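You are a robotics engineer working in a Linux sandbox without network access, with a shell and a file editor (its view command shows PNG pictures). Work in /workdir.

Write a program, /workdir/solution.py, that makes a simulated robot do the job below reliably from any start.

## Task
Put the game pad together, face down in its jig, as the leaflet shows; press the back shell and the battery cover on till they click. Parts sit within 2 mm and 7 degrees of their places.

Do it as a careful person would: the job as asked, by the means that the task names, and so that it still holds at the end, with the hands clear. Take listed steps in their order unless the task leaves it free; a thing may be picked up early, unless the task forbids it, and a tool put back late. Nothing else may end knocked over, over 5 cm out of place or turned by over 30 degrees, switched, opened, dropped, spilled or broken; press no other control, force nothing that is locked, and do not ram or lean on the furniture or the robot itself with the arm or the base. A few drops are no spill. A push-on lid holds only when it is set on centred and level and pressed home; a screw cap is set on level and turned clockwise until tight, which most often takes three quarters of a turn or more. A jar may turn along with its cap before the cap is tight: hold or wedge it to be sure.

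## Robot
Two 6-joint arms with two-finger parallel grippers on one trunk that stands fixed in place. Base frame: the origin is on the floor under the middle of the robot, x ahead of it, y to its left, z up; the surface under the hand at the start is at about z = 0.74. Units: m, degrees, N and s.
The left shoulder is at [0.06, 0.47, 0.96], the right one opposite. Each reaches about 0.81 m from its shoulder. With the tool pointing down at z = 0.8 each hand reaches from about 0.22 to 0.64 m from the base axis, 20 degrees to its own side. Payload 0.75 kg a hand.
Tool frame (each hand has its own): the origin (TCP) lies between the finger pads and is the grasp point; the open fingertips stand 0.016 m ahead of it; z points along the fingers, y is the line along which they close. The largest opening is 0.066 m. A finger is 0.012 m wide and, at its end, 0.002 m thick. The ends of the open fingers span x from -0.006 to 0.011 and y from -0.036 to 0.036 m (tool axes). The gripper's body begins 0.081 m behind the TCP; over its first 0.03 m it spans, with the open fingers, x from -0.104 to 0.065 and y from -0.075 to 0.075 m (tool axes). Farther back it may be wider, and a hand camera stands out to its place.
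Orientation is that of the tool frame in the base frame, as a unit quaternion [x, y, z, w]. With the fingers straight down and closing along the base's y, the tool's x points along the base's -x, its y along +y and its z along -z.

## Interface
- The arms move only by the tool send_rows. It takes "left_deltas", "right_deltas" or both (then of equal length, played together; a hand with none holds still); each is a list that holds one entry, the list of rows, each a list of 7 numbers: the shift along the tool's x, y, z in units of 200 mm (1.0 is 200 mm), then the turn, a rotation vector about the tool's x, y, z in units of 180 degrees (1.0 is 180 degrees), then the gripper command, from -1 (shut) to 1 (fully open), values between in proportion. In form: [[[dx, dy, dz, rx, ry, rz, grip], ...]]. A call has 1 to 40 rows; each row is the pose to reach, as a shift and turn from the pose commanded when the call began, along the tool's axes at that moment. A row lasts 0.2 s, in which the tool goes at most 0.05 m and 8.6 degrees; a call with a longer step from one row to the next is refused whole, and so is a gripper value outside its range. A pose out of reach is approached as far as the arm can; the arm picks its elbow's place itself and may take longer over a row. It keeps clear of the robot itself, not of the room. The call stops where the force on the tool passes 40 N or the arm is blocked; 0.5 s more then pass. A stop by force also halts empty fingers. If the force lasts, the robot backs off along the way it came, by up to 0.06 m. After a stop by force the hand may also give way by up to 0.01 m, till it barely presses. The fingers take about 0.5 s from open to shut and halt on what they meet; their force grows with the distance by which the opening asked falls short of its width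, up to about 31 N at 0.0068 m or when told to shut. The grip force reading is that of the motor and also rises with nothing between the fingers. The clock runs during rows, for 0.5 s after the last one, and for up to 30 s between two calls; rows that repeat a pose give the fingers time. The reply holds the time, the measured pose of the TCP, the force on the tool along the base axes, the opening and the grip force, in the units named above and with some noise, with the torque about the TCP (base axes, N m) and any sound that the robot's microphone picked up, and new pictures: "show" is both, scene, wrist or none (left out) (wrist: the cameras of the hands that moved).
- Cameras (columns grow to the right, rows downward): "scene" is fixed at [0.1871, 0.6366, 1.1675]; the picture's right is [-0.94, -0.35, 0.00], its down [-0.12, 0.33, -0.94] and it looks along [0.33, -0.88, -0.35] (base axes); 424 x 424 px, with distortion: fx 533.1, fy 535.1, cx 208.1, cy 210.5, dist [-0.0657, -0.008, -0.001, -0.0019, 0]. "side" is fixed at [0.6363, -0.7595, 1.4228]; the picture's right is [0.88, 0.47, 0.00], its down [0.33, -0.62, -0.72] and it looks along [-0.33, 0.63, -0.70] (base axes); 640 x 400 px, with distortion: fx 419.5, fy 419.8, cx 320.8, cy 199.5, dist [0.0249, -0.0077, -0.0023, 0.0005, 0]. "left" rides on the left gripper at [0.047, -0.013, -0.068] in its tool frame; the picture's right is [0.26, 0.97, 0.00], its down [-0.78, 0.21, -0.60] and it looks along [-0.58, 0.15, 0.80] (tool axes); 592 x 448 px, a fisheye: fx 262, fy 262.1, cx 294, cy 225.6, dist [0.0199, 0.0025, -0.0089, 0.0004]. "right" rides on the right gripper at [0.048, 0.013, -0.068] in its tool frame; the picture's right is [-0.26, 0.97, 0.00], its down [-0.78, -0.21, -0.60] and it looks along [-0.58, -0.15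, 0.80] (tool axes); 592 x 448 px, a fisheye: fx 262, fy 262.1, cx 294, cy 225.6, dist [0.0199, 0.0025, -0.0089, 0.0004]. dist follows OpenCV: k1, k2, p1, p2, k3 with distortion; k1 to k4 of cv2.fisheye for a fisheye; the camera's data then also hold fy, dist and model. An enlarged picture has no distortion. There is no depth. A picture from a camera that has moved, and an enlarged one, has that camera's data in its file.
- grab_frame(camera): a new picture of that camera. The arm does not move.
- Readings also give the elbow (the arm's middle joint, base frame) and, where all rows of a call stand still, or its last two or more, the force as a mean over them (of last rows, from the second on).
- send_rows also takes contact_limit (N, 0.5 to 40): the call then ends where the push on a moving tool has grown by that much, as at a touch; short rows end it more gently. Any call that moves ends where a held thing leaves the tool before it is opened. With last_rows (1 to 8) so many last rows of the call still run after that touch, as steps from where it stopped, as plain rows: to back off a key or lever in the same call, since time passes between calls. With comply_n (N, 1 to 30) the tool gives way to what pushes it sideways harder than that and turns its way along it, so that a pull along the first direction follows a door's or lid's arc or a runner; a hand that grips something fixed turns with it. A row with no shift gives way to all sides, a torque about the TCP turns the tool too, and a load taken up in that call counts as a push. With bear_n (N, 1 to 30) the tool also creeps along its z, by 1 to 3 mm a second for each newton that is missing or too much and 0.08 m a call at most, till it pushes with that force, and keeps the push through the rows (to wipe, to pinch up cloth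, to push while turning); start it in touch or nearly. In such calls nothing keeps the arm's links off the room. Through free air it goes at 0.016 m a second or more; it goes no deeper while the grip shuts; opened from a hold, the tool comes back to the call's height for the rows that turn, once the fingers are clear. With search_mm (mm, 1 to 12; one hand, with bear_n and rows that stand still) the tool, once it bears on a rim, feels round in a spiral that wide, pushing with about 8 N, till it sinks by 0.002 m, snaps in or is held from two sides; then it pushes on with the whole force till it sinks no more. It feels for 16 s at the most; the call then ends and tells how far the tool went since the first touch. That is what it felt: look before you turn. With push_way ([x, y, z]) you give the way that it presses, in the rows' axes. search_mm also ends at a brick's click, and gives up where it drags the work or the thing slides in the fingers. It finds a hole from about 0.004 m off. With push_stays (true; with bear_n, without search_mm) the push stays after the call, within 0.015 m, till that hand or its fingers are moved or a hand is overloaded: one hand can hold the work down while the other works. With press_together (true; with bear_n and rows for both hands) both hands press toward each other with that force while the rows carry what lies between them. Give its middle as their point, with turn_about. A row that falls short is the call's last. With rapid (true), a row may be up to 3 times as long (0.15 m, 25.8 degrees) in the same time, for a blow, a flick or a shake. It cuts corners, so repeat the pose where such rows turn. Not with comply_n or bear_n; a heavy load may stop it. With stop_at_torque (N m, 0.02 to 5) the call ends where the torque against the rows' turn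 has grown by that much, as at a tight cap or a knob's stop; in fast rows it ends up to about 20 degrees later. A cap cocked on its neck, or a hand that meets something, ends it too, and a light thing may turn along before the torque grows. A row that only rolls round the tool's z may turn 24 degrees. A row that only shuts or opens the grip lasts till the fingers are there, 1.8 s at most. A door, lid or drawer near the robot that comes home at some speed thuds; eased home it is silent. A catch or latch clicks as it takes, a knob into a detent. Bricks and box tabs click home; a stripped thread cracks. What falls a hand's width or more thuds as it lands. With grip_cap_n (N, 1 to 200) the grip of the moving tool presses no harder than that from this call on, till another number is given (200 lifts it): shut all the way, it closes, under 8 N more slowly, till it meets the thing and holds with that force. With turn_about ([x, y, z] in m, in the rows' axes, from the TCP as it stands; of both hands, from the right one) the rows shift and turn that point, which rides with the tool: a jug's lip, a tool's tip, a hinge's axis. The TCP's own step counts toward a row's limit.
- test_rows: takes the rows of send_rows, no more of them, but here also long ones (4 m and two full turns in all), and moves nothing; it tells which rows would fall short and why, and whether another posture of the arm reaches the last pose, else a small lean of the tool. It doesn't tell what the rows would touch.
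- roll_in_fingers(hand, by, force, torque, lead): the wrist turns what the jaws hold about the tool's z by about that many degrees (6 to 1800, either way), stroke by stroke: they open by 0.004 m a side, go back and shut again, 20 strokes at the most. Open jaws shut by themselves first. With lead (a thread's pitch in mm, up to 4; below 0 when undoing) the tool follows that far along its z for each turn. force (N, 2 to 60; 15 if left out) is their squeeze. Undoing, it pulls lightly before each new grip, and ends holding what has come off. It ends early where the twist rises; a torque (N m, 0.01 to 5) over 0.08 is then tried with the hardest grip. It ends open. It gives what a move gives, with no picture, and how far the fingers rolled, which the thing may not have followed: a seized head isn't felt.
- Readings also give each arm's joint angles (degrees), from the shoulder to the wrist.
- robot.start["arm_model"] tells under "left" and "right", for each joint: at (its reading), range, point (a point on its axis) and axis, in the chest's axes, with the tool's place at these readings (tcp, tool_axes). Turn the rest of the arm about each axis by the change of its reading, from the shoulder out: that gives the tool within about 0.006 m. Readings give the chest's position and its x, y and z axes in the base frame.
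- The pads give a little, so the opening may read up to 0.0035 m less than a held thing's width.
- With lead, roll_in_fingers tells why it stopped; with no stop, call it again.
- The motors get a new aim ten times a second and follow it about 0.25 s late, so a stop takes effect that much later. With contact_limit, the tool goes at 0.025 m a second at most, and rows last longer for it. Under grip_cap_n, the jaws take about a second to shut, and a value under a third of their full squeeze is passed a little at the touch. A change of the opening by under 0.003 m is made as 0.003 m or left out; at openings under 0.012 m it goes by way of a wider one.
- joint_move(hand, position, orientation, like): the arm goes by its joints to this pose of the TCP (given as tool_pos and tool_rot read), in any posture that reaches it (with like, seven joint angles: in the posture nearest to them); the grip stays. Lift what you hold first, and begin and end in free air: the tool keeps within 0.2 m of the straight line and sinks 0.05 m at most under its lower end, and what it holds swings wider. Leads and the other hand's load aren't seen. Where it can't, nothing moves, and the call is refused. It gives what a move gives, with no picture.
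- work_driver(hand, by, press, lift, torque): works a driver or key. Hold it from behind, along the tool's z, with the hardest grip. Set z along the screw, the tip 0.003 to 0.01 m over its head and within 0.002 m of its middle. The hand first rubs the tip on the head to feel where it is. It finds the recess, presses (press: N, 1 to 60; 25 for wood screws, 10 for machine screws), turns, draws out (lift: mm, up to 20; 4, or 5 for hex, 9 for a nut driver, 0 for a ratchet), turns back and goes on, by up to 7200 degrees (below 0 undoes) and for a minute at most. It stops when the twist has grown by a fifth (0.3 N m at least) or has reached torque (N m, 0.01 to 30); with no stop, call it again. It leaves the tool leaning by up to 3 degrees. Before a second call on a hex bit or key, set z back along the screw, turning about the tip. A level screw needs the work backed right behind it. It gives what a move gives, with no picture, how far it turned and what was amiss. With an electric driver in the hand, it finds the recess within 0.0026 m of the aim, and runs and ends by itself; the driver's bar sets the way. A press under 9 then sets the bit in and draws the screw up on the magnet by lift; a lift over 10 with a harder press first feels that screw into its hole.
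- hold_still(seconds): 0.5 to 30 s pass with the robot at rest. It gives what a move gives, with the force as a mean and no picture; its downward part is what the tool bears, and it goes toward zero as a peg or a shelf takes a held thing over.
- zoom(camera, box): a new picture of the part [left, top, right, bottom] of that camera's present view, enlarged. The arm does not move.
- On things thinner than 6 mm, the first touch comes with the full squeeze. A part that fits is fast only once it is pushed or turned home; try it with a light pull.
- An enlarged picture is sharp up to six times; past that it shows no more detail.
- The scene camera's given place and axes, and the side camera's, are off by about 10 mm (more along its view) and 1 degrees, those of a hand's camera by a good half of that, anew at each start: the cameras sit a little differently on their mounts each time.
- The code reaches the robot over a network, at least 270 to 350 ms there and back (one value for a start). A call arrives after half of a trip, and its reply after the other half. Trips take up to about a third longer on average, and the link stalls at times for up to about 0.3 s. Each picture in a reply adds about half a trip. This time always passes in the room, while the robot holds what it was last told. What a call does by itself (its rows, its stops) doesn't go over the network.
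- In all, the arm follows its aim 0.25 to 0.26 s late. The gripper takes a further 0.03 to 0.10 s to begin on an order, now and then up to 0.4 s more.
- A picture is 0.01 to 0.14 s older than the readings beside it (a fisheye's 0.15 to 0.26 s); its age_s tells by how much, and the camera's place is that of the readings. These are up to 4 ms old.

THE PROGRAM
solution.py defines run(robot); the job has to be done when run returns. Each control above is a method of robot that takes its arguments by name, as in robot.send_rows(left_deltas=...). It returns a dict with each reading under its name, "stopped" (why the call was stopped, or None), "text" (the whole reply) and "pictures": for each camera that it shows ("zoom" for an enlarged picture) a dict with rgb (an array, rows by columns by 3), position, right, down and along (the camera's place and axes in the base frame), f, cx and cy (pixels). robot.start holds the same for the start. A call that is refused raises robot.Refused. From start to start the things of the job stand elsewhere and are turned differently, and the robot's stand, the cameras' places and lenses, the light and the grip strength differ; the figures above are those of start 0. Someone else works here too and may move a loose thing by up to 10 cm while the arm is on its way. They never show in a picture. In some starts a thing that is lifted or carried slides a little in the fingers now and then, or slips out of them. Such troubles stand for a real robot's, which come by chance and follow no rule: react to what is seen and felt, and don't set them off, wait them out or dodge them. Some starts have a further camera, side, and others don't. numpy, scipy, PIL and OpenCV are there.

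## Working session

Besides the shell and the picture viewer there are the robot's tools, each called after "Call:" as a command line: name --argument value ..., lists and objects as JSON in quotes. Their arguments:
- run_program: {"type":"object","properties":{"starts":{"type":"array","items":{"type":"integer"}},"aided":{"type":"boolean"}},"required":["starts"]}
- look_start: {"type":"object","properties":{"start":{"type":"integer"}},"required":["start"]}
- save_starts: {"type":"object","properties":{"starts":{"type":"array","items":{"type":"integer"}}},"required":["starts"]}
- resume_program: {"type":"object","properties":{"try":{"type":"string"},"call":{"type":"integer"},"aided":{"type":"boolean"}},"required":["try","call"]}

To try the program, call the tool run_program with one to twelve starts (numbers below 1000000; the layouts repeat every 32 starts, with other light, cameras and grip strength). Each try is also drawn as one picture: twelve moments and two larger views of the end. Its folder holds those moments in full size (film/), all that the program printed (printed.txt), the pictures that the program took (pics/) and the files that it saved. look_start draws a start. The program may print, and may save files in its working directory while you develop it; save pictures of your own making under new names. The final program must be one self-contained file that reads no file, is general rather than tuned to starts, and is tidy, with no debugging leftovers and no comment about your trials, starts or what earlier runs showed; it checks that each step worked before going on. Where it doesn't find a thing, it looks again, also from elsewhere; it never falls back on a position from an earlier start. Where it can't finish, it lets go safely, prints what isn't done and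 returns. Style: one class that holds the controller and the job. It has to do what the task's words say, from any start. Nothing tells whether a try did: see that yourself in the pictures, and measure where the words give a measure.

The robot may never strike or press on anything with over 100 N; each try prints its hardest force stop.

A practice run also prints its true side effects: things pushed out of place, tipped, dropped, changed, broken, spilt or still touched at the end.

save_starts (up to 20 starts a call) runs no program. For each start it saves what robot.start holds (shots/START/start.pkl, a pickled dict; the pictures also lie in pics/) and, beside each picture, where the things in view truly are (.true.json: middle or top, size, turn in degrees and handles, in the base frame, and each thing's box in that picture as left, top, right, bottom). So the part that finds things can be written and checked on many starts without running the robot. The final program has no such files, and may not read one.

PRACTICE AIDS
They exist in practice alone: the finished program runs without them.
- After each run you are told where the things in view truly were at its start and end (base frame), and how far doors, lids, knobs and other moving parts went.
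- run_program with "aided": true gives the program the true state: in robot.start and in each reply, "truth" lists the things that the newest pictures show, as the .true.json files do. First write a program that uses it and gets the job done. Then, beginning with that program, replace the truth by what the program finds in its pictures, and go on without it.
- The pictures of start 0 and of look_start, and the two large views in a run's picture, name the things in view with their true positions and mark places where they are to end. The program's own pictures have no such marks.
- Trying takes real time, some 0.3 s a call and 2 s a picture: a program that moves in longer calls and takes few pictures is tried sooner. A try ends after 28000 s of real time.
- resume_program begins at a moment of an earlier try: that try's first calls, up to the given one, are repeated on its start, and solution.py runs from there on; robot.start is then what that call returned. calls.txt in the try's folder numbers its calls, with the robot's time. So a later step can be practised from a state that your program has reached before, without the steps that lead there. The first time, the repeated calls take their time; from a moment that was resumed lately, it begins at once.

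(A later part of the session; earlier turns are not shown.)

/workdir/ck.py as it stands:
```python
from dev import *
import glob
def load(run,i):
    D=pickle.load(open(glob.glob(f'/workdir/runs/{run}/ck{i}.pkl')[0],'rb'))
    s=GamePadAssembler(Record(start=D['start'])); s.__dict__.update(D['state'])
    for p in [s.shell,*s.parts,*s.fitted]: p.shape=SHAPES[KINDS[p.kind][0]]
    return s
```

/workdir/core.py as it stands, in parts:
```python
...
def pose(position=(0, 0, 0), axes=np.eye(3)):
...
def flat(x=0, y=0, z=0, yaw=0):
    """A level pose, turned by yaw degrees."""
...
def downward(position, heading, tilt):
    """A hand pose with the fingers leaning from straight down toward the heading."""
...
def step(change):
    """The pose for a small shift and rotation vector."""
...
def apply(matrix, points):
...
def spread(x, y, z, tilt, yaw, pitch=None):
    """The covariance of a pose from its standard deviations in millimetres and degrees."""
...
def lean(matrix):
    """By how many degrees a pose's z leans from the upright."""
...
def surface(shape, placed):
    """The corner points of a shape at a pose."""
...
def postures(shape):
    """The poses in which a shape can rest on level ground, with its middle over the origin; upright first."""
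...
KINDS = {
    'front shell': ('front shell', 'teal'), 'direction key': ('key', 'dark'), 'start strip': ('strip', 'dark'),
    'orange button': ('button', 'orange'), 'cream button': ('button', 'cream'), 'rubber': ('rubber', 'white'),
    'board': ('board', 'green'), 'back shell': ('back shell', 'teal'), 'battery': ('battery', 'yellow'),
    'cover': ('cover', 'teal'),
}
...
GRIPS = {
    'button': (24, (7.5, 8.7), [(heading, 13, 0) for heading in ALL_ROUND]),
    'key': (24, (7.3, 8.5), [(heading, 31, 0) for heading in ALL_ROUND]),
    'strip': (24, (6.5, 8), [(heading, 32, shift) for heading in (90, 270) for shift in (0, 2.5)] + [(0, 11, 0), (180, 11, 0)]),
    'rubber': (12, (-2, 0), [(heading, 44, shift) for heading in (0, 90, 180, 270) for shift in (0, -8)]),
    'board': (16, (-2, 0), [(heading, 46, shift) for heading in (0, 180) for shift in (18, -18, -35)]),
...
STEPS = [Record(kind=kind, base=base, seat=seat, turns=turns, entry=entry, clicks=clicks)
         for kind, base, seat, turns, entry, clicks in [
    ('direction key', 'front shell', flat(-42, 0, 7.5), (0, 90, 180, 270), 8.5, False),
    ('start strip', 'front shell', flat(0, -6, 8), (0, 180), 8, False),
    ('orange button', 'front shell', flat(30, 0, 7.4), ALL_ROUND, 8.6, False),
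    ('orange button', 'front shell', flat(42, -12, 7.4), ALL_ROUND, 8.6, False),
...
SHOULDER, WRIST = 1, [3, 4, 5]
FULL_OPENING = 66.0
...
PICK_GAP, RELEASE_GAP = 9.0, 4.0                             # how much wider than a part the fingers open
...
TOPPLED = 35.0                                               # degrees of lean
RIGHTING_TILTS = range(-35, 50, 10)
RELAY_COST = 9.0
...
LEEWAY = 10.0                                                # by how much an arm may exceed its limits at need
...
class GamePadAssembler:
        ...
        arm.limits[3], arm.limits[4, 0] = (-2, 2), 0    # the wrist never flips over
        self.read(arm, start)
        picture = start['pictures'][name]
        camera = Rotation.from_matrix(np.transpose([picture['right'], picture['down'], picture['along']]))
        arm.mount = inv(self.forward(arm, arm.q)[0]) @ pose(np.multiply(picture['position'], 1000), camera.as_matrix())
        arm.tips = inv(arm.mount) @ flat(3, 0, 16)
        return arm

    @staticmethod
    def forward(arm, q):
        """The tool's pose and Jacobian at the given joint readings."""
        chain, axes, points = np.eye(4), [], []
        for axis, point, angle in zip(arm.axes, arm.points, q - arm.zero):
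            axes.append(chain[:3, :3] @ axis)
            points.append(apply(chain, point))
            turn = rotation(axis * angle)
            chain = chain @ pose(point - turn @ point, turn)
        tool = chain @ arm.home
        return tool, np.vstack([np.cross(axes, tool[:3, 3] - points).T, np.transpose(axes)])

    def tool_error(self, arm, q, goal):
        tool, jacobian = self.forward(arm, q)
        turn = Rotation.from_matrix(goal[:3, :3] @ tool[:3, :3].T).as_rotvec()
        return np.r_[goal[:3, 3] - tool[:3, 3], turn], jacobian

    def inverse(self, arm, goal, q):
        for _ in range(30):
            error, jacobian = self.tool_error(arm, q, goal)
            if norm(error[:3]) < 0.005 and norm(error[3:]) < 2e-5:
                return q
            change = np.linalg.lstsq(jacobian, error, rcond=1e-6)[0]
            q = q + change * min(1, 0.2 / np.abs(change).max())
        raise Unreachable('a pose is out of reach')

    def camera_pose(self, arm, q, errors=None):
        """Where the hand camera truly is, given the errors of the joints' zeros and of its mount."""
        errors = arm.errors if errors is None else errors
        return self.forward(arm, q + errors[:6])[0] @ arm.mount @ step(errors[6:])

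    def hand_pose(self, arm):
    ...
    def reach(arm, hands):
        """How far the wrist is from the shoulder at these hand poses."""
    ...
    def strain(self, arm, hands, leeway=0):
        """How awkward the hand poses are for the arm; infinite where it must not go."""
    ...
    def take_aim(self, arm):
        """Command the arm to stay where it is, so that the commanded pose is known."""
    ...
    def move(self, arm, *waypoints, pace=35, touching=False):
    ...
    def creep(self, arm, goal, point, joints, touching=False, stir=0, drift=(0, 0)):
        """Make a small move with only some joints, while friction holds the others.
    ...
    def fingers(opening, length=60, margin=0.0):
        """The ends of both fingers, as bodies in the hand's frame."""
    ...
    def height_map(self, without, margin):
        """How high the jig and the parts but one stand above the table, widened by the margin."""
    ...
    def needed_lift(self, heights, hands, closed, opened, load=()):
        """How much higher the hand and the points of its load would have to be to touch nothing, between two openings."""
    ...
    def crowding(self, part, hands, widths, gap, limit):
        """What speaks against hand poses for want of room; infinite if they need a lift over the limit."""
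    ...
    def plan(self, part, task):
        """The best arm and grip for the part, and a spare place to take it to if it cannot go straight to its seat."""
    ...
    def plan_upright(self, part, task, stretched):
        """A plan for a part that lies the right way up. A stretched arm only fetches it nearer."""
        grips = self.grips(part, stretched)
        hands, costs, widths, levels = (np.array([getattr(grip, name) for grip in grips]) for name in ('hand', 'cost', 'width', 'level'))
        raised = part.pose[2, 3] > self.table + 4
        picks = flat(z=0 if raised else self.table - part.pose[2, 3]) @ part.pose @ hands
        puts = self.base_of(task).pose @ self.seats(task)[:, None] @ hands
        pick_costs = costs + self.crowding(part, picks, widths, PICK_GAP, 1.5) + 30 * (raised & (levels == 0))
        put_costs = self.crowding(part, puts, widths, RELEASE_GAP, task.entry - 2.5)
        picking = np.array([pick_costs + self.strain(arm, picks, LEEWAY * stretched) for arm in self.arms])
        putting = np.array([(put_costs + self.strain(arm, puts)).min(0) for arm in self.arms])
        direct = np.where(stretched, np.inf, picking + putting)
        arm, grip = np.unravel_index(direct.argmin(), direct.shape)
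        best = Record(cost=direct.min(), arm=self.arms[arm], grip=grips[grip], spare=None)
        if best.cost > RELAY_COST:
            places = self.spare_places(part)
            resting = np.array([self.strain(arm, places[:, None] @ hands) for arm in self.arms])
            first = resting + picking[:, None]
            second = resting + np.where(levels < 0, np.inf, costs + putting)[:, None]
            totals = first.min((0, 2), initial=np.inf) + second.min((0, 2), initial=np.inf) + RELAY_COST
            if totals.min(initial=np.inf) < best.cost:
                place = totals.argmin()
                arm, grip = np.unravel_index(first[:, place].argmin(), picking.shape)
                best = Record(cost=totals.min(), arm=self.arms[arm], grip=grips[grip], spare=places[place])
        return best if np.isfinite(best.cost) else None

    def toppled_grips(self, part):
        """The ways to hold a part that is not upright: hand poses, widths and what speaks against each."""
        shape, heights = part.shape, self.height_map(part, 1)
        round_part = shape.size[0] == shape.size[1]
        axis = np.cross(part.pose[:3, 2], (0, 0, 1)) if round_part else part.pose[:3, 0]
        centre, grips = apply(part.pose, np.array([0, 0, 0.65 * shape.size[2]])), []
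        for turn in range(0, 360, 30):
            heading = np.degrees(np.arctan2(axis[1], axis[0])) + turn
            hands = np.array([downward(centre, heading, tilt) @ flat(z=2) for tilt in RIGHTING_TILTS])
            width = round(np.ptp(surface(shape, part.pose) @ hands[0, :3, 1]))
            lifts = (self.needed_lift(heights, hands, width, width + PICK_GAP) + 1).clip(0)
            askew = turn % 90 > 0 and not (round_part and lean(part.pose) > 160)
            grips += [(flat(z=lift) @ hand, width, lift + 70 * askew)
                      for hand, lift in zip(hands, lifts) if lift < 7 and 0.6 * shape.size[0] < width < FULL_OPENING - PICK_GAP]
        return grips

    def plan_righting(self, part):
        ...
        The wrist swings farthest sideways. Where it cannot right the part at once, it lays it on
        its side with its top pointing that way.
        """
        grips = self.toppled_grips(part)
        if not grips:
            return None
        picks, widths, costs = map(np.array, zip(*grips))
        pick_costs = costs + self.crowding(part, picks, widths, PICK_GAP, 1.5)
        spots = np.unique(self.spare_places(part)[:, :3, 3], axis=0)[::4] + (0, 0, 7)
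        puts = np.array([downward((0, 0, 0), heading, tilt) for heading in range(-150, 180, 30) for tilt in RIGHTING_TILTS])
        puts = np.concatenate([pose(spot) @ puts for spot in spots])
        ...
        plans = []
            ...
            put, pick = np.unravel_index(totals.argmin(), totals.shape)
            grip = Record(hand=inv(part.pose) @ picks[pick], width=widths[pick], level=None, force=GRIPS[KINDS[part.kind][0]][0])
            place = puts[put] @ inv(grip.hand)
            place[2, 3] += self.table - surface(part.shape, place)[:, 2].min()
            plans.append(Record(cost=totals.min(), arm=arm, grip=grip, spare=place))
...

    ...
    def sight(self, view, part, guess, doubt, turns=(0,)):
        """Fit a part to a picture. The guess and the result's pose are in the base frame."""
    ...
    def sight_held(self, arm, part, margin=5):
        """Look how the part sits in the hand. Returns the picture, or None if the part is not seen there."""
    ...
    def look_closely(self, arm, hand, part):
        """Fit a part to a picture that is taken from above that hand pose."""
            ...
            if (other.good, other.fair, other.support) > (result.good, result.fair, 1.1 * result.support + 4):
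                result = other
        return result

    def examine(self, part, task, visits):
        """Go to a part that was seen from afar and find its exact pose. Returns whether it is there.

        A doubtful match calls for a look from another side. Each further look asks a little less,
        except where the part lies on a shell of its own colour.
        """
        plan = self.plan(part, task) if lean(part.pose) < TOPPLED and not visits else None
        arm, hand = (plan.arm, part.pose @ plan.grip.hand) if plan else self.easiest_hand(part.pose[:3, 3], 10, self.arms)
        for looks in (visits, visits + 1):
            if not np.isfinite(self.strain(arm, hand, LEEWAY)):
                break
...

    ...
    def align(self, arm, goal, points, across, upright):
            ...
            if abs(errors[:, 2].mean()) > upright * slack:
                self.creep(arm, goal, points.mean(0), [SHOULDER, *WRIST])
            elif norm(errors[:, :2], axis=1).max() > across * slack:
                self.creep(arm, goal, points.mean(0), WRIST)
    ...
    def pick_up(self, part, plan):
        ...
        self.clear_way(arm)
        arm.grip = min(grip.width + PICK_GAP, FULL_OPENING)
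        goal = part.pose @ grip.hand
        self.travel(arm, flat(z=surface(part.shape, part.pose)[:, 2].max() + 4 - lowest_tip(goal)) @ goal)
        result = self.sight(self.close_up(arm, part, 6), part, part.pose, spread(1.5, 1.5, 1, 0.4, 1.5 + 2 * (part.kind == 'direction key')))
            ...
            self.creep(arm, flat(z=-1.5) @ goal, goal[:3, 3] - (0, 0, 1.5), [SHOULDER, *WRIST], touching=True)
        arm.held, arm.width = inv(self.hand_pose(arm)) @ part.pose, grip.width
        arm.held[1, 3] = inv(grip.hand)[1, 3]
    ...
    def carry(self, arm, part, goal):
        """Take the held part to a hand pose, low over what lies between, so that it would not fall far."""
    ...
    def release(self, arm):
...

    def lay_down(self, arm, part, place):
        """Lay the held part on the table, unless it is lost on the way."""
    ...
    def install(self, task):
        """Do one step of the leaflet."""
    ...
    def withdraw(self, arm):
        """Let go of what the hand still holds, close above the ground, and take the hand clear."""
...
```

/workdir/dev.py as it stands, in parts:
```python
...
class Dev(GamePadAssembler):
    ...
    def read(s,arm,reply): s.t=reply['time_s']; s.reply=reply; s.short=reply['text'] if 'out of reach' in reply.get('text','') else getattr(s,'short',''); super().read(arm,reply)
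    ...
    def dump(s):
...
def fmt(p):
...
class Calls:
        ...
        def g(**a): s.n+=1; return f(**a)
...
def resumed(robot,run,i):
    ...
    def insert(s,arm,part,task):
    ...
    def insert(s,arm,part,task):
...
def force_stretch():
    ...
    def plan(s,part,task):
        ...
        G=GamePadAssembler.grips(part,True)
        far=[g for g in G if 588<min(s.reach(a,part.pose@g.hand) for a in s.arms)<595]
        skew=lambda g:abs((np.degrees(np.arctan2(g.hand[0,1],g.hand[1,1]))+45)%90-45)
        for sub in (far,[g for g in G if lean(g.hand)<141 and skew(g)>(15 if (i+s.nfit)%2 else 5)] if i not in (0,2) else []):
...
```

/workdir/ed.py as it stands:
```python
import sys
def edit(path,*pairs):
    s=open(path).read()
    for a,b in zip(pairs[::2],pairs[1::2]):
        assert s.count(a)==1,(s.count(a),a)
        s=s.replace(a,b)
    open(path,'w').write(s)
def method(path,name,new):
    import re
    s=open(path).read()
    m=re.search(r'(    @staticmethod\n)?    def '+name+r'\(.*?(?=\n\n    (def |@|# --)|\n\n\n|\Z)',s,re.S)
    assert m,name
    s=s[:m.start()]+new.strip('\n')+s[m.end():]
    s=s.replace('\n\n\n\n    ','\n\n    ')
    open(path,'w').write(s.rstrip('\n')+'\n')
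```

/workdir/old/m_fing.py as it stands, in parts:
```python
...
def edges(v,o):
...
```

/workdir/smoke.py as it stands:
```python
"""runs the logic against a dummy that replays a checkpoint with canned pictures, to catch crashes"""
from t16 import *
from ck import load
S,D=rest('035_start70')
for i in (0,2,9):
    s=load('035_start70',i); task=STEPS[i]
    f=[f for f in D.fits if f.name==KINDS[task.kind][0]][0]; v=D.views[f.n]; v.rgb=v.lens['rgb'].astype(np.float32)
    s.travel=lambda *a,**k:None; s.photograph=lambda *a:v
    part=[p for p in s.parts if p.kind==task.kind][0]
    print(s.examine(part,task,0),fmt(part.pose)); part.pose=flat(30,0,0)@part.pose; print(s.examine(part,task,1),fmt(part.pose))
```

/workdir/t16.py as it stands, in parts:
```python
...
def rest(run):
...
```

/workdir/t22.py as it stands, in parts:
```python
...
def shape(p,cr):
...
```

View /workdir/pics/m1.png

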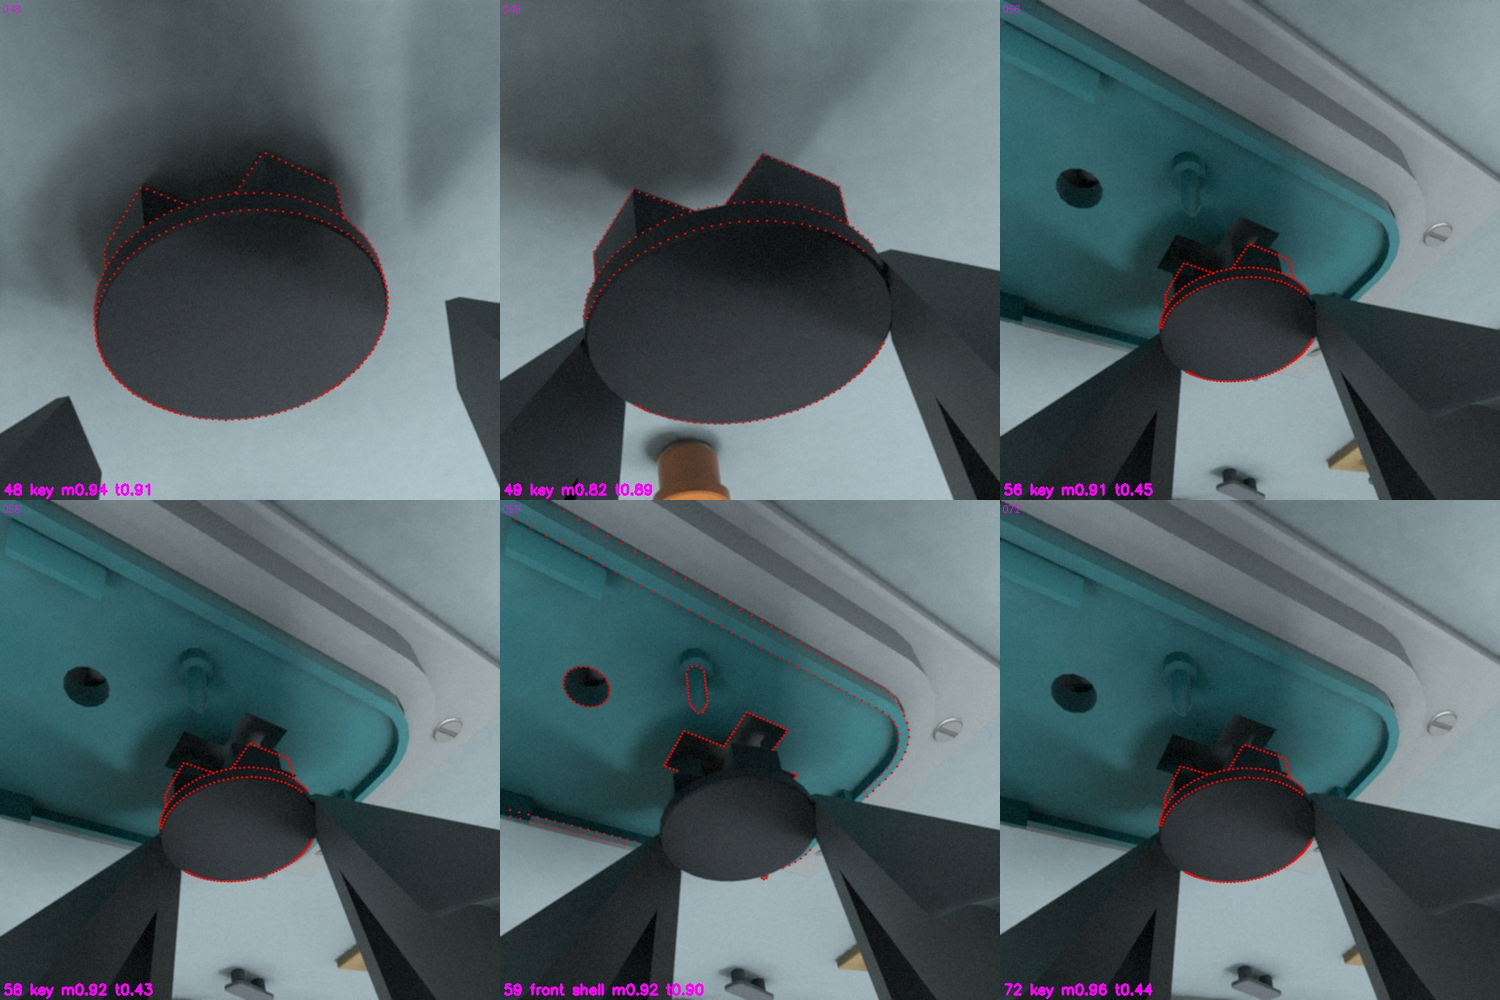

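```bash
cd /workdir && cp core.py old/core_041.py && cat > e6.py <<'E'
from ed import *
method('core.py','grips','''
    @staticmethod
    def grips(part, stretched):
        """The ways to hold a part: the hand's pose in the part's frame, and what speaks against each.

        A stretched arm may take it nearer its end and with the fingers leaning farther. It may also
        come to it askew, as the part swings square between the closing fingers.
        """
        force, levels, sides = GRIPS[KINDS[part.kind][0]]
        angular = stretched and part.shape.size[0] > 31
        grips = []
        for level, (heading, width, shift), skew in product(levels, sides, (0, -10, 10, -20, 20) if angular else (0,)):
            shift -= angular * min((sum(part.shape.size[:2]) - width) / 4, 22 if shift else 14) * (1 - abs(skew) / 40)
            span = round(width / np.cos(np.radians(skew)) + 12 * abs(np.tan(np.radians(skew))))
            for tilt in range(0, 55 if stretched else 45, 5) if span < FULL_OPENING - 6 else ():
                ahead = -5 + 0.12 * tilt + 5 * np.cos(np.radians(tilt))
                hand = downward((ahead, 0, level + 5 * np.sin(np.radians(tilt))), 0, tilt)
                approach, hand = (flat(yaw=heading) @ flat(shift, yaw=turn) @ hand for turn in (skew, 0))
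                cost = (((tilt - 10) / 15) ** 2 + (shift / 20) ** 2 + (skew / 4) ** 2
                        + 3 * (level != levels[0]) + 8 * (width < 12))
                grips.append(Record(approach=approach, span=span, hand=hand, width=width, level=level, force=force, cost=cost))
        return grips
''')
method('core.py','lay_down','''
    def laying_pose(self, arm, part, place):
        """The hand pose that lays the held part there, pivoted only as far as the arm and the table require."""
        pivots = np.arange(-40, 45, 10)
        hands = np.array([place @ inv(arm.held) @ step((0, 0, 0, 0, angle, 0)) for angle in np.radians(pivots)])
        hands[:, 2, 3] += [self.table - surface(part.shape, hand @ arm.held)[:, 2].min() for hand in hands]
        lifts = self.needed_lift(self.height_map(part, 0), hands, arm.width, arm.width).clip(0)
        best = np.argmin(self.strain(arm, hands, LEEWAY).clip(0, 250) / 10 + lifts + np.abs(pivots) / 2)
        return flat(z=lifts[best]) @ hands[best]

    def lay_down(self, arm, part, place):
        """Lay the held part on the table, unless it is lost on the way."""
        self.carry(arm, part, flat(z=8) @ self.laying_pose(arm, part, place))
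        if self.sight_held(arm, part) is None and arm.opening < 6:
            return
        self.move(arm, flat(z=-0.5) @ self.laying_pose(arm, part, place), pace=3, touching=True)
        part.pose = place
        self.release(arm)
''')
edit('core.py',
'''        hands, costs, widths, levels = (np.array([getattr(grip, name) for grip in grips]) for name in ('hand', 'cost', 'width', 'level'))
''','''        approaches, spans, hands, widths, levels, costs = (np.array([getattr(grip, name) for grip in grips])
                                                           for name in ('approach', 'span', 'hand', 'width', 'level', 'cost'))
''',
'''@ part.pose @ hands
        puts''','''@ part.pose @ approaches
        puts''',
'''self.crowding(part, picks, widths, PICK_GAP, 1.5) + 30''','''self.crowding(part, picks, spans, PICK_GAP, 1.5) + 30''',
'''            grip = Record(hand=inv(part.pose) @ picks[pick], width=widths[pick], level=None, force=GRIPS[KINDS[part.kind][0]][0])
            place = puts[put] @ inv(grip.hand)
''','''            hand, width, force = inv(part.pose) @ picks[pick], widths[pick], GRIPS[KINDS[part.kind][0]][0]
            grip = Record(approach=hand, span=width, hand=hand, width=width, level=None, force=force)
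            place = puts[put] @ inv(hand)
''',
'''(plan.arm, part.pose @ plan.grip.hand) if plan''','''(plan.arm, part.pose @ plan.grip.approach) if plan''',
'''        arm.grip = min(grip.width + PICK_GAP, FULL_OPENING)
        goal = part.pose @ grip.hand
''','''        arm.grip = min(grip.span + PICK_GAP, FULL_OPENING)
        goal = part.pose @ grip.approach
''',
'''        goal = part.pose @ grip.hand
        self.move(arm, goal, pace=4)''','''        goal = part.pose @ grip.approach
        self.move(arm, goal, pace=4)''',
'''inv(self.hand_pose(arm)) @ part.pose, grip.width''','''inv(self.hand_pose(arm)) @ goal @ inv(grip.hand), grip.width''',
'''                self.creep(arm, goal, points.mean(0), [SHOULDER, *WRIST])
''','''                self.creep(arm, goal, points.mean(0), [SHOULDER, *WRIST], touching=attempt > 2)
''',
'''                result = other
        return result

    def examine''','''                result = other
        return self.cover_side(view, part, result) if part.kind == 'cover' else result

    def cover_side(self, view, part, result):
        """Tell which way up the cover lies: with its open side up, it shows many more edges."""
        if not result.fair or TOPPLED < lean(result.pose) < 180 - TOPPLED:
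            return result
        flipped = self.sight(view, part, result.pose @ postures(part.shape)[-1], spread(1.5, 1.5, 1, 0.4, 2))
        closed, opened = sorted((result, flipped), key=lambda side: lean(side.pose))
        return opened if opened.good and opened.support > 1.28 * closed.support or not closed.fair else closed

    def examine''')
edit('dev.py',
'''min(s.reach(a,part.pose@g.hand) for a in s.arms)''','''min(s.reach(a,part.pose@g.approach) for a in s.arms)''',
'''np.arctan2(g.hand[0,1],g.hand[1,1])''','''np.arctan2(g.approach[0,1],g.approach[1,1])''')
E
python e6.py && python smoke.py && python t24.py 1 | tail -3 && cat > t49.py <<'E'
from t16 import *
from ck import load
for r in ['041_start176','041_start165','041_start166','037_start21']:
    S,D=rest(r); s=load(r,11); part=[p for p in s.parts if p.kind=='cover'][0]; seen=set(); out=[]
    for f in D.fits:
        if f.name!='cover' or f.n in seen or abs(f.cov[0,0]-16)>1e-6 or f.r.match<0.8: continue
        seen.add(f.n); v=D.views[f.n]; v.rgb=v.lens['rgb'].astype(np.float32); part.pose=f.r.pose
        if part.pose[2,3]>750 or lean(part.pose)>20: continue
        s.travel=lambda *a,**k:None; s.photograph=lambda *a:v
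        a=s.look_closely(s.arms[1],downward((400,0,760),0,0),part); part.pose=flat(4,3)@part.pose@flat(yaw=20); b=s.look_closely(s.arms[1],downward((400,0,760),0,0),part)
        out.append(f'v{f.n} {fmt(a.pose)} {a.match:.2f} | {fmt(b.pose)} {b.match:.2f}')
    print(r,*out,sep='\n   ')
E
python t49.py
```

```text
True [343.3 38.1 739.6 y-112.5 t0.1]
False [373.3 38.1 739.6 y-112.5 t0.1]
True [290.4 -107.7 740.1 y-44.4 t0.2]
False [320.4 -107.7 740.1 y-44.4 t0.2]
True [489.6 -282.7 739.5 y-28.3 t0.0]
False [519.6 -282.7 739.5 y-28.3 t0.0]
035_start33 orange button [515.9 -176.5 752.7 y48.8 t180.0] ['180'] none
[(('cover', 'ok1'), 3), (('cover', 'ok2'), 9), (('cream', 'ok1'), 3), (('cream', 'ok2'), 9), (('direc', 'ok1'), 6), (('direc', 'ok2'), 6), (('orang', 'none'), 1), (('orang', 'ok1'), 2), (('orang', 'ok2'), 8), (('orang', 'ok3'), 1), (('start', 'none'), 1), (('start', 'ok1'), 1), (('start', 'ok2'), 9), (('start', 'ok3'), 1)]
{'button': [0, 80, 180], 'key': [0, 75, 180], 'strip': [0, 76, 180], 'cover': [0, 90, 180], 'battery': [0, 90, 180]}
041_start176
   v116 [379.0 -242.4 740.5 y27.5 t0.3] 0.96 | [379.0 -242.4 740.5 y27.5 t0.3] 0.95
   v122 [400.7 86.6 754.3 y7.4 t179.9] 0.94 | [400.7 86.7 754.1 y-172.5 t179.6] 0.95
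   v131 [428.7 -87.3 753.3 y-109.3 t178.6] 0.93 | [428.3 -87.2 753.2 y-109.1 t179.9] 0.94
   v133 [429.2 -84.6 753.5 y-109.1 t179.6] 0.94 | [429.2 -84.5 753.5 y-109.1 t179.6] 0.93
   v135 [430.3 -83.6 753.8 y-109.1 t178.6] 0.91 | [429.9 -83.5 753.6 y71.0 t179.8] 0.92
   v155 [587.3 -4.1 748.1 y8.4 t140.3] 0.95 | [584.1 -10.2 735.1 y94.3 t39.2] 0.99
   v184 [592.5 -6.3 746.2 y-175.8 t142.7] 0.95 | [588.7 -3.4 734.5 y29.0 t37.8] 0.85
041_start165
   v121 [479.7 -276.5 738.5 y-4.1 t0.2] 0.94 | [479.7 -276.5 738.5 y-4.1 t0.2] 0.94
   v125 [355.9 64.3 740.4 y-71.2 t0.4] 0.99 | [355.9 64.3 740.3 y-71.2 t0.4] 0.99
041_start166
   v121 [405.9 238.7 739.3 y-49.0 t0.4] 1.00 | [405.9 238.7 739.3 y-48.9 t0.4] 1.00
   v125 [370.4 -79.7 739.8 y-104.8 t0.2] 1.00 | [370.4 -79.7 739.8 y-104.8 t0.2] 1.00
037_start21
   v104 [301.8 -17.1 741.1 y82.7 t0.5] 1.00 | [301.8 -17.1 741.1 y-97.3 t0.5] 1.00
```

```bash
cd /workdir && awk '$2>1020 && $2<1036' runs/041_start176/calls.txt; cat > solution.py <<'E'
import sys
sys.path.insert(0,'/workdir')
from dev import *
def run(robot):
    s=resumed(robot,'041_start176',11)
    for a in s.arms:
        s.read(a,robot.start); a.grip=66; s.take_aim(a)
    try:
        s.install(STEPS[11]); print('done',s.t)
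    except RuntimeError as e: print('FAILED',e,s.t)
    for a in s.arms: s.withdraw(a)
    s.dump()
E
```

```text
406 1022.9 s send_rows
407 1024.6 s send_rows
408 1027.2 s send_rows
409 1034.7 s send_rows
410 1035.1 s zoom
```

Call:
resume_program --try "041_start176" --call 408

```text
start 176: the program ran to its end; ended at 1683 s after 235 calls; force stops 0; side effects: none; picture: runs/042_start176/film.png
truly, at the start (base frame, m): orange pad button middle [0.404, -0.115, 0.746], turned 150.0 degrees; cream pad button middle [0.402, -0.319, 0.746], turned -113.0 degrees; cream pad button middle [0.457, -0.123, 0.746], turned 173.0 degrees; orange pad button middle [0.641, -0.308, 0.746], turned -73.0 degrees; direction key middle [0.374, 0.064, 0.746], turned 73.0 degrees; start key strip middle [0.636, 0.089, 0.745], turned 120.0 degrees; contact rubber middle [0.501, 0.224, 0.756], turned -97.0 degrees; contact rubber middle [0.492, 0.148, 0.756], turned -97.0 degrees; pad circuit board middle [0.557, 0.178, 0.758], turned -97.0 degrees; battery pack middle [0.44, 0.026, 0.744], turned 58.0 degrees; back shell middle [0.521, -0.271, 0.749], turned 178.0 degrees; battery cover middle [0.381, -0.238, 0.746], turned 28.0 degrees; ribbed rest middle [0.528, 0.182, 0.747], turned -97.0 degrees; front shell middle [0.525, -0.05, 0.759], turned -90.0 degrees; yellow plug middle [0.534, 0.397, 0.746], turned -90.0 degrees; polish bottle middle [0.35, -0.432, 0.776], turned -95.0 degrees
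truly, at the end (base frame, m): orange pad button middle [0.525, -0.08, 0.753], turned 150.0 degrees; cream pad button middle [0.537, -0.092, 0.753], turned 4.0 degrees; cream pad button middle [0.525, -0.104, 0.753], turned -122.0 degrees; orange pad button middle [0.513, -0.092, 0.753], turned -12.0 degrees; direction key middle [0.525, -0.008, 0.753], turned 90.0 degrees; start key strip middle [0.519, -0.05, 0.753], turned 90.0 degrees; contact rubber middle [0.525, -0.092, 0.761], turned -90.0 degrees; contact rubber middle [0.525, -0.007, 0.761], turned -180.0 degrees; pad circuit board middle [0.525, -0.05, 0.766], turned -90.0 degrees; battery pack middle [0.525, -0.049, 0.778], turned -90.0 degrees; back shell middle [0.525, -0.05, 0.768], turned -90.0 degrees; battery cover middle [0.393, 0.225, 0.746], turned -120.0 degrees; polish bottle middle [0.35, -0.432, 0.776], turned -95.0 degrees; alcohol bottle middle [0.425, -0.432, 0.783], turned -80.0 degrees; yellow lead middle [0.422, 0.431, 0.743]; swab tube middle [0.505, -0.431, 0.783], turned -85.0 degrees
FAILED the cover cannot be brought into its place 1671.5
```

```bash
cd /workdir && grep -E "TEXT|PLAN|EXAMINE|UNKNOWN|PICK_UP|INSERT|LAY_DOWN|PRESS|SEATING|HELD" runs/042_start176/log.txt | grep -v "stops so far" | cut -c1-190 | head -48
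```

```text
1029.4 PLAN cover [379.5 -244.2 741.4 y26.6 t0.0] right c5.7 w50 l5 tilt35 off [0. 3.] 
1033.9 EXAMINE False [379.5 -244.2 741.4 y26.6 t0.0]
1043.0 UNKNOWN_PARTS
1058.1 UNKNOWN_PARTS cover[402  86 741]1.6
1058.1 PLAN cover [402.1 85.6 741.4 y7.1 t0.0] right c8.6 w50 l5 tilt40 off [0. 4.] 
1066.1 EXAMINE True [400.8 86.4 754.2 y7.4 t179.9]
1066.1 PLAN cover [400.8 86.4 754.2 y7.4 t179.9] left c53.5 w34 lNone tilt135 off [1. 0.] spare [406.1 233.2 768.1 y-120.0 t100.1]
1089.9 HELD True 34.0 chg [ 0.02 -0.08  0.21 -0.22 -0.81 -0.  ] [-140.0 -125.1 28.0 y98.1 t179.2]
1089.9 PICK_UP True
1103.0 HELD True 34.0 chg [-2.55 -0.17  4.58 -0.   -0.88 -0.07] [-287.6 -123.9 28.0 y-29.9 t100.9]
1110.3 LAY_DOWN
1116.3 EXAMINE False [406.1 233.2 768.1 y-120.0 t100.1]
1121.4 UNKNOWN_PARTS cover[424 260 741]0.9
1121.4 PLAN cover [423.5 260.3 741.4 y60.5 t0.0] left c14.0 w50 l5 tilt10 off [-0. -1.] spare [350.0 80.0 741.4 y0.0 t0.0]
1124.9 EXAMINE True [422.9 260.2 753.1 y60.3 t180.0]
1124.9 PLAN cover [422.9 260.2 753.1 y60.3 t180.0] left c54.2 w34 lNone tilt145 off [ 1. -0.] spare [413.7 246.5 768.1 y60.0 t100.0]
1140.4 HELD True 34.0 chg [-0.05 -0.02  0.32  0.02 -0.12 -0.12] [-315.7 -106.2 25.9 y150.8 t179.7]
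1140.4 PICK_UP True
1151.9 HELD True 34.0 chg [-0.07  0.01  0.13  0.19  0.15  0.18] [-301.8 -115.6 33.6 y151.2 t100.4]
1159.2 LAY_DOWN
1166.4 EXAMINE False [413.7 246.5 768.1 y60.0 t100.0]
1171.7 UNKNOWN_PARTS cover[399 220 741]0.8
1171.7 PLAN cover [398.7 220.1 741.4 y59.6 t0.0] left c14.0 w50 l5 tilt10 off [-0. -1.] spare [350.0 80.0 741.4 y0.0 t0.0]
1175.2 EXAMINE True [398.5 221.2 753.0 y59.8 t180.0]
1175.2 PLAN cover [398.5 221.2 753.0 y59.8 t180.0] left c54.1 w34 lNone tilt145 off [1. 0.] spare [413.7 246.4 768.1 y60.0 t100.0]
1192.4 HELD True 34.0 chg [-0.37 -0.01  0.26 -0.14 -0.19 -0.07] [-276.0 -129.7 24.9 y150.3 t179.6]
1192.4 PICK_UP True
1203.6 HELD True 34.0 chg [-0.09  0.01  0.2   0.21  0.25  0.21] [-302.1 -115.2 34.9 y149.8 t100.6]
1210.9 LAY_DOWN
1218.2 EXAMINE False [413.7 246.4 768.1 y60.0 t100.0]
1223.5 UNKNOWN_PARTS cover[400 218 741]0.8
1223.5 PLAN cover [399.7 218.4 741.4 y59.4 t0.0] left c14.0 w50 l5 tilt10 off [-0. -1.] spare [350.0 80.0 741.4 y0.0 t0.0]
1227.3 EXAMINE True [399.7 219.5 753.2 y59.6 t180.0]
1227.3 PLAN cover [399.7 219.5 753.2 y59.6 t180.0] left c54.0 w34 lNone tilt145 off [ 1. -0.] spare [413.8 246.5 768.1 y60.0 t100.0]
1244.2 HELD True 34.0 chg [-0.5  -0.02 -0.06 -0.32 -0.23 -0.16] [-275.5 -129.2 26.9 y150.1 t179.6]
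1244.2 PICK_UP True
1255.4 HELD True 34.0 chg [-0.08  0.03  0.16  0.32  0.19  0.24] [-302.4 -114.6 34.5 y150.0 t100.5]
1262.9 LAY_DOWN
1270.1 EXAMINE False [413.8 246.5 768.1 y60.0 t100.0]
1275.6 UNKNOWN_PARTS cover[397 220 741]0.8
1275.6 PLAN cover [397.3 219.9 741.4 y60.3 t0.0] left c14.1 w50 l5 tilt10 off [-0. -1.] spare [350.0 80.0 741.4 y0.0 t0.0]
1279.4 EXAMINE True [397.5 221.1 753.1 y60.0 t180.0]
1279.4 PLAN cover [397.5 221.1 753.1 y60.0 t180.0] left c54.1 w34 lNone tilt145 off [ 1. -0.] spare [413.7 246.5 768.1 y60.0 t100.0]
1295.3 HELD True 34.0 chg [-0.3  -0.05  0.3  -0.31 -0.21 -0.2 ] [-276.3 -131.1 26.0 y150.6 t179.5]
1295.3 PICK_UP True
1306.5 HELD True 34.0 chg [-0.1   0.05  0.21  0.36  0.43  0.26] [-301.5 -115.7 34.0 y150.9 t100.6]
1313.7 LAY_DOWN
1320.7 EXAMINE False [413.7 246.5 768.1 y60.0 t100.0]
```

```bash
cd /workdir && cat > e7.py <<'E'
from ed import *
edit('core.py',
'RIGHTING_TILTS = range(-35, 50, 10)','RIGHTING_TILTS = (-40, *range(-35, 60, 10))',
'axis=0)[::4] + (0, 0, 7)','axis=0)[::4] + (0, 0, max(7, part.shape.size[1] / 2))')
E
python e7.py; python t24.py 1 | tail -4; python - <<'E'
from ck import *
s=load('041_start176',11); task=STEPS[11]; part=[p for p in s.parts if p.kind==task.kind][0]
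P=postures(part.shape)
for x,y,yaw in [(400,86,7),(398,221,60),(380,-240,30),(450,-250,-50)]:
  part.pose=flat(x,y,s.table,yaw)@P[2]
  for k in range(3):
    p=s.plan(part,task); L=lean(p.spare); p.arm.held=inv(p.grip.hand); p.arm.width=p.grip.width
    g=s.laying_pose(p.arm,part,p.spare)
    print(k,fmt(part.pose),'->',fmt(p.spare),p.arm.name,round(p.cost,1),'tilts',round(180-lean(part.pose@p.grip.hand)),round(180-lean(g)),'laid',fmt(g@p.arm.held),round(surface(part.shape,g@p.arm.held)[:,2].min()-s.table,1))
    if L<15: break
    q=P[1]; top=p.spare[:3,2]; c=apply(p.spare,np.array([0,0,6.])); t0=q[:3,2]
    part.pose=flat(*c[:2],s.table,np.degrees(np.arctan2(top[1],top[0])-np.arctan2(t0[1],t0[0])))@q
E
```

```text
035_start74 direction key [540.6 -99.9 751.2 y49.9 t180.0] ['180', 'r85/c54', 'a pose is out of reach'] unreach
035_start74 orange button [532.5 -93.0 751.3 y16.9 t180.0] ['180', 'r85/c61', 'a pose is out of reach'] unreach
[(('cover', 'ok1'), 5), (('cover', 'ok2'), 7), (('cream', 'ok1'), 4), (('cream', 'ok2'), 7), (('cream', 'unreach'), 1), (('direc', 'ok1'), 5), (('direc', 'ok2'), 5), (('direc', 'unreach'), 2), (('orang', 'none'), 1), (('orang', 'ok1'), 3), (('orang', 'ok2'), 6), (('orang', 'ok3'), 1), (('orang', 'unreach'), 1), (('start', 'none'), 1), (('start', 'ok1'), 2), (('start', 'ok2'), 9)]
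{'button': [0, 80, 180], 'key': [0, 75, 180], 'strip': [0, 76, 180], 'cover': [0, 90, 180], 'battery': [0, 90, 180]}
0 [400.0 86.0 753.3 y7.0 t180.0] -> [406.5 234.0 766.5 y60.0 t85.0] left 48.0 tilts 55 40 laid [406.5 234.0 766.5 y60.0 t85.0] 0.0
1 [406.5 234.0 758.6 y-30.0 t90.0] -> [391.0 259.4 741.4 y60.0 t0.0] left 1.3 tilts 55 35 laid [391.0 259.4 741.4 y60.0 t0.0] -0.0
0 [398.0 221.0 753.3 y60.0 t180.0] -> [413.9 246.7 766.5 y-120.0 t85.0] left 46.6 tilts 40 55 laid [413.9 246.7 766.5 y-120.0 t85.0] 0.0
1 [413.9 246.7 758.6 y150.0 t90.0] -> [391.0 259.4 741.4 y60.0 t0.0] left 1.5 tilts 55 35 laid [391.0 259.4 741.4 y60.0 t0.0] 0.0
0 [380.0 -240.0 753.3 y30.0 t180.0] -> [426.1 -253.3 766.5 y120.0 t85.0] right 46.1 tilts 40 55 laid [426.1 -253.3 766.5 y120.0 t85.0] 0.0
1 [426.1 -253.3 758.6 y-150.0 t90.0] -> [372.9 -278.3 745.9 y120.0 t15.0] right 9.1 tilts 35 40 laid [372.9 -278.3 745.9 y120.0 t15.0] 0.0
0 [450.0 -250.0 753.3 y-50.0 t180.0] -> [426.5 -254.0 766.5 y-60.0 t85.0] right 47.0 tilts 55 40 laid [426.5 -254.0 766.5 y-60.0 t85.0] 0.0
1 [426.5 -254.0 758.6 y-150.0 t90.0] -> [372.9 -278.3 745.9 y120.0 t15.0] right 9.1 tilts 35 40 laid [372.9 -278.3 745.9 y120.0 t15.0] 0.0
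```

```bash
cd /workdir && sed -i 's/^RIGHTING_TILTS = .*/RIGHTING_TILTS = range(-40, 60, 10)/' core.py && python t24.py 1 | tail -7; python t24.py 2 | tail -7
```

```text
035_start3 cream button [573.3 -163.7 752.0 y-75.0 t180.0] ['180', 'r90/c56', 'a pose is out of reach'] unreach
035_start33 start strip [622.5 -74.1 751.5 y-102.9 t180.0] ['180'] none
035_start33 orange button [515.9 -176.5 752.7 y48.8 t180.0] ['180'] none
[(('cover', 'ok1'), 3), (('cover', 'ok2'), 9), (('cream', 'ok1'), 4), (('cream', 'ok2'), 7), (('cream', 'unreach'), 1), (('direc', 'ok1'), 6), (('direc', 'ok2'), 6), (('orang', 'none'), 1), (('orang', 'ok1'), 2), (('orang', 'ok2'), 9), (('start', 'none'), 1), (('start', 'ok1'), 2), (('start', 'ok2'), 8), (('start', 'ok3'), 1)]
{'button': [0, 80, 180], 'key': [0, 75, 180], 'strip': [0, 76, 180], 'cover': [0, 90, 180], 'battery': [0, 90, 180]}
[(('cover', 'ok1'), 2), (('cover', 'ok2'), 10), (('cream', 'ok1'), 2), (('cream', 'ok2'), 10), (('direc', 'ok1'), 6), (('direc', 'ok2'), 6), (('orang', 'ok1'), 4), (('orang', 'ok2'), 8), (('start', 'ok1'), 4), (('start', 'ok2'), 8)]
{'button': [0, 80, 180], 'key': [0, 75, 180], 'strip': [0, 76, 180], 'cover': [0, 90, 180], 'battery': [0, 90, 180]}
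```

Call:
resume_program --try "041_start176" --call 408

```text
start 176: the program ran to its end; ended at 1411 s after 144 calls; force stops 0; side effects: none; picture: runs/043_start176/film.png
truly, at the start (base frame, m): orange pad button middle [0.404, -0.115, 0.746], turned 150.0 degrees; cream pad button middle [0.402, -0.319, 0.746], turned -113.0 degrees; cream pad button middle [0.457, -0.123, 0.746], turned 173.0 degrees; orange pad button middle [0.641, -0.308, 0.746], turned -73.0 degrees; direction key middle [0.374, 0.064, 0.746], turned 73.0 degrees; start key strip middle [0.636, 0.089, 0.745], turned 120.0 degrees; contact rubber middle [0.501, 0.224, 0.756], turned -97.0 degrees; contact rubber middle [0.492, 0.148, 0.756], turned -97.0 degrees; pad circuit board middle [0.557, 0.178, 0.758], turned -97.0 degrees; battery pack middle [0.44, 0.026, 0.744], turned 58.0 degrees; back shell middle [0.521, -0.271, 0.749], turned 178.0 degrees; battery cover middle [0.381, -0.238, 0.746], turned 28.0 degrees; ribbed rest middle [0.528, 0.182, 0.747], turned -97.0 degrees; front shell middle [0.525, -0.05, 0.759], turned -90.0 degrees; yellow plug middle [0.534, 0.397, 0.746], turned -90.0 degrees; polish bottle middle [0.35, -0.432, 0.776], turned -95.0 degrees
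truly, at the end (base frame, m): battery pack middle [0.525, -0.049, 0.778], turned -90.0 degrees; back shell middle [0.525, -0.05, 0.768], turned -90.0 degrees; battery cover middle [0.419, 0.251, 0.765], turned 122.0 degrees; polish bottle middle [0.35, -0.432, 0.776], turned -95.0 degrees; alcohol bottle middle [0.425, -0.432, 0.783], turned -80.0 degrees; yellow lead middle [0.422, 0.431, 0.743]; swab tube middle [0.505, -0.431, 0.783], turned -85.0 degrees; yellow plug middle [0.534, 0.397, 0.746], turned -90.0 degrees; contact spray can middle [0.585, -0.43, 0.792], turned -105.0 degrees; yellow plug middle [0.54, 0.463, 0.746], turned -90.0 degrees; ribbed rest middle [0.528, 0.182, 0.747], turned -97.0 degrees; red plug middle [0.534, 0.537, 0.746], turned -90.0 degrees; cleaning kit middle [0.475, -0.602, 0.753], turned -90.0 degrees; front shell middle [0.525, -0.05, 0.759], turned -90.0 degrees; test monitor middle [0.665, 0.515, 0.847], turned -90.0 degrees
FAILED no cover is to be found 1404.5
```

```bash
cd /workdir && grep -E "TEXT|PLAN|EXAMINE|UNKNOWN|PICK_UP|INSERT|LAY_DOWN|PRESS|SEATING|HELD|SEARCH" runs/043_start176/log.txt | grep -v "stops so far" | cut -c1-170 | head -24; grep -A8 -m1 LAY_DOWN runs/043_start176/log.txt | cut -c1-150
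```

```text
1029.4 PLAN cover [379.5 -244.2 741.4 y26.6 t0.0] right c5.7 w50 l5 tilt35 off [0. 3.] 
1034.1 SEARCH_POSE False [379.5 -243.7 741.1 y-153.2 t0.5] 0.45 -24
1034.1 EXAMINE False [379.5 -244.2 741.4 y26.6 t0.0]
1043.8 UNKNOWN_PARTS
1058.9 UNKNOWN_PARTS cover[402  85 741]1.7
1058.9 PLAN cover [401.9 85.3 741.4 y7.6 t0.0] right c8.7 w50 l5 tilt40 off [0. 4.] 
1067.1 EXAMINE True [400.9 86.6 754.4 y7.4 t179.8]
1067.1 PLAN cover [400.9 86.6 754.4 y7.4 t179.8] left c48.8 w34 lNone tilt130 off [2. 0.] spare [405.9 233.0 766.6 y-120.0 t90.1]
1095.3 HELD True 34.0 chg [-0.5  -0.03 -0.21  0.15  0.74 -0.29] [-140.7 -126.0 26.5 y97.7 t179.1]
1095.3 PICK_UP True
1109.4 HELD True 34.0 chg [-0.73  0.28  1.21  0.78 -0.25  0.52] [-288.6 -123.1 29.7 y-110.1 t90.2]
1117.2 LAY_DOWN
1123.8 SEARCH_POSE False [409.1 230.1 758.4 y-25.3 t89.9] 0.6 95
1123.8 EXAMINE True [405.4 232.3 765.9 y129.8 t89.9]
1123.8 PLAN cover [405.4 232.3 765.9 y129.8 t89.9] left c42.0 w36 lNone tilt127 off [ 2. -0.] spare [403.7 233.3 767.0 y31.6 t80.5]
1143.5 HELD True 35.3 chg [-0.27  0.61  0.27  0.27 -0.08  0.05] [-288.2 -125.0 39.4 y-73.8 t90.2]
1143.5 PICK_UP True
1147.0 HELD True 35.3 chg [-0.05  0.    0.06  0.07  0.    0.05] [-287.1 -124.5 34.9 y120.0 t80.7]
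1154.7 LAY_DOWN
1160.5 SEARCH_POSE False [412.8 239.3 758.5 y123.0 t90.0] 0.37 -79
1160.5 EXAMINE False [403.7 233.3 767.0 y31.6 t80.5]
1166.0 UNKNOWN_PARTS cover[430 263 741]1.0
1166.0 PLAN cover [430.2 262.6 741.4 y50.9 t0.0] left c14.1 w50 l5 tilt10 off [-0. -1.] spare [350.0 80.0 741.4 y0.0 t0.0]
1170.1 EXAMINE True [430.0 263.3 753.2 y50.7 t179.9]
1117.2 LAY_DOWN
1123.8   mv l [406. 233. 814.] err [ 0.23 -0.1   0.25] [-0.17  0.08  0.16] F [4.2, -2.7, -0.8] rch 388
1123.8 fit30 v10 cover m0.90 t1.00 d [ 0.68  0.11 -0.9 ] [ 0.12 -0.16  0.27]
1123.8 fit31 v10 cover m0.36 t0.18 d [0.01 0.25 0.27] [-0.03  0.33 -0.78]
1123.8 fit32 v10 cover m0.40 t0.26 d [ 0.54 -2.73 -0.5 ] [ 0.1   0.28 -0.28]
1123.8 fit33 v10 cover m0.37 t0.18 d [-0.01 -0.26  0.25] [ 0.09 -0.37 -0.84]
1123.8 fit34 v10 cover m0.39 t0.26 d [-0.53  2.7  -0.48] [-0.35 -0.23 -0.27]
1123.8 fit35 v10 cover m0.35 t0.19 d [ 0.01 -0.15 -1.58] [ 0.56 -0.11 -0.07]
1123.8 fit36 v10 cover m0.60 t0.83 d [ 4.22  0.24 -0.57] [ 0.12 -4.66  0.74]
```

```bash
cd /workdir && sed -i 's/0.6 \* shape.size\[0\] < width/0.7 * shape.size[0] < width/' core.py && python t24.py 1 | tail -6
```

```text
035_start3 cream button [573.3 -163.7 752.0 y-75.0 t180.0] ['180', 'r90/c56', 'a pose is out of reach'] unreach
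035_start33 start strip [622.5 -74.1 751.5 y-102.9 t180.0] ['180'] none
035_start33 orange button [515.9 -176.5 752.7 y48.8 t180.0] ['180'] none
[(('cover', 'ok1'), 3), (('cover', 'ok2'), 9), (('cream', 'ok1'), 4), (('cream', 'ok2'), 7), (('cream', 'unreach'), 1), (('direc', 'ok1'), 6), (('direc', 'ok2'), 6), (('orang', 'none'), 1), (('orang', 'ok1'), 2), (('orang', 'ok2'), 9), (('start', 'none'), 1), (('start', 'ok1'), 2), (('start', 'ok2'), 8), (('start', 'ok3'), 1)]
{'button': [0, 80, 180], 'key': [0, 75, 180], 'strip': [0, 76, 180], 'cover': [0, 90, 180], 'battery': [0, 90, 180]}
```

Call:
resume_program --try "041_start176" --call 408

```text
start 176: the program ran to its end; ended at 1240 s after 79 calls; force stops 0; side effects: none; picture: runs/044_start176/film.png
truly, at the start (base frame, m): orange pad button middle [0.404, -0.115, 0.746], turned 150.0 degrees; cream pad button middle [0.402, -0.319, 0.746], turned -113.0 degrees; cream pad button middle [0.457, -0.123, 0.746], turned 173.0 degrees; orange pad button middle [0.641, -0.308, 0.746], turned -73.0 degrees; direction key middle [0.374, 0.064, 0.746], turned 73.0 degrees; start key strip middle [0.636, 0.089, 0.745], turned 120.0 degrees; contact rubber middle [0.501, 0.224, 0.756], turned -97.0 degrees; contact rubber middle [0.492, 0.148, 0.756], turned -97.0 degrees; pad circuit board middle [0.557, 0.178, 0.758], turned -97.0 degrees; battery pack middle [0.44, 0.026, 0.744], turned 58.0 degrees; back shell middle [0.521, -0.271, 0.749], turned 178.0 degrees; battery cover middle [0.381, -0.238, 0.746], turned 28.0 degrees; ribbed rest middle [0.528, 0.182, 0.747], turned -97.0 degrees; front shell middle [0.525, -0.05, 0.759], turned -90.0 degrees; yellow plug middle [0.534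, 0.397, 0.746], turned -90.0 degrees; polish bottle middle [0.35, -0.432, 0.776], turned -95.0 degrees
truly, at the end (base frame, m): battery pack middle [0.525, -0.049, 0.778], turned -90.0 degrees; back shell middle [0.525, -0.05, 0.768], turned -90.0 degrees; battery cover middle [0.525, -0.05, 0.779], turned 90.0 degrees; polish bottle middle [0.35, -0.432, 0.776], turned -95.0 degrees; alcohol bottle middle [0.425, -0.432, 0.783], turned -80.0 degrees; yellow lead middle [0.422, 0.431, 0.743]; swab tube middle [0.505, -0.431, 0.783], turned -85.0 degrees; yellow plug middle [0.534, 0.397, 0.746], turned -90.0 degrees; contact spray can middle [0.585, -0.43, 0.792], turned -105.0 degrees; yellow plug middle [0.54, 0.463, 0.746], turned -90.0 degrees; ribbed rest middle [0.528, 0.182, 0.747], turned -97.0 degrees; front shell middle [0.525, -0.05, 0.759], turned -90.0 degrees; cleaning kit middle [0.475, -0.602, 0.753], turned -90.0 degrees; test monitor middle [0.665, 0.515, 0.847], turned -90.0 degrees
done 1230.5
```

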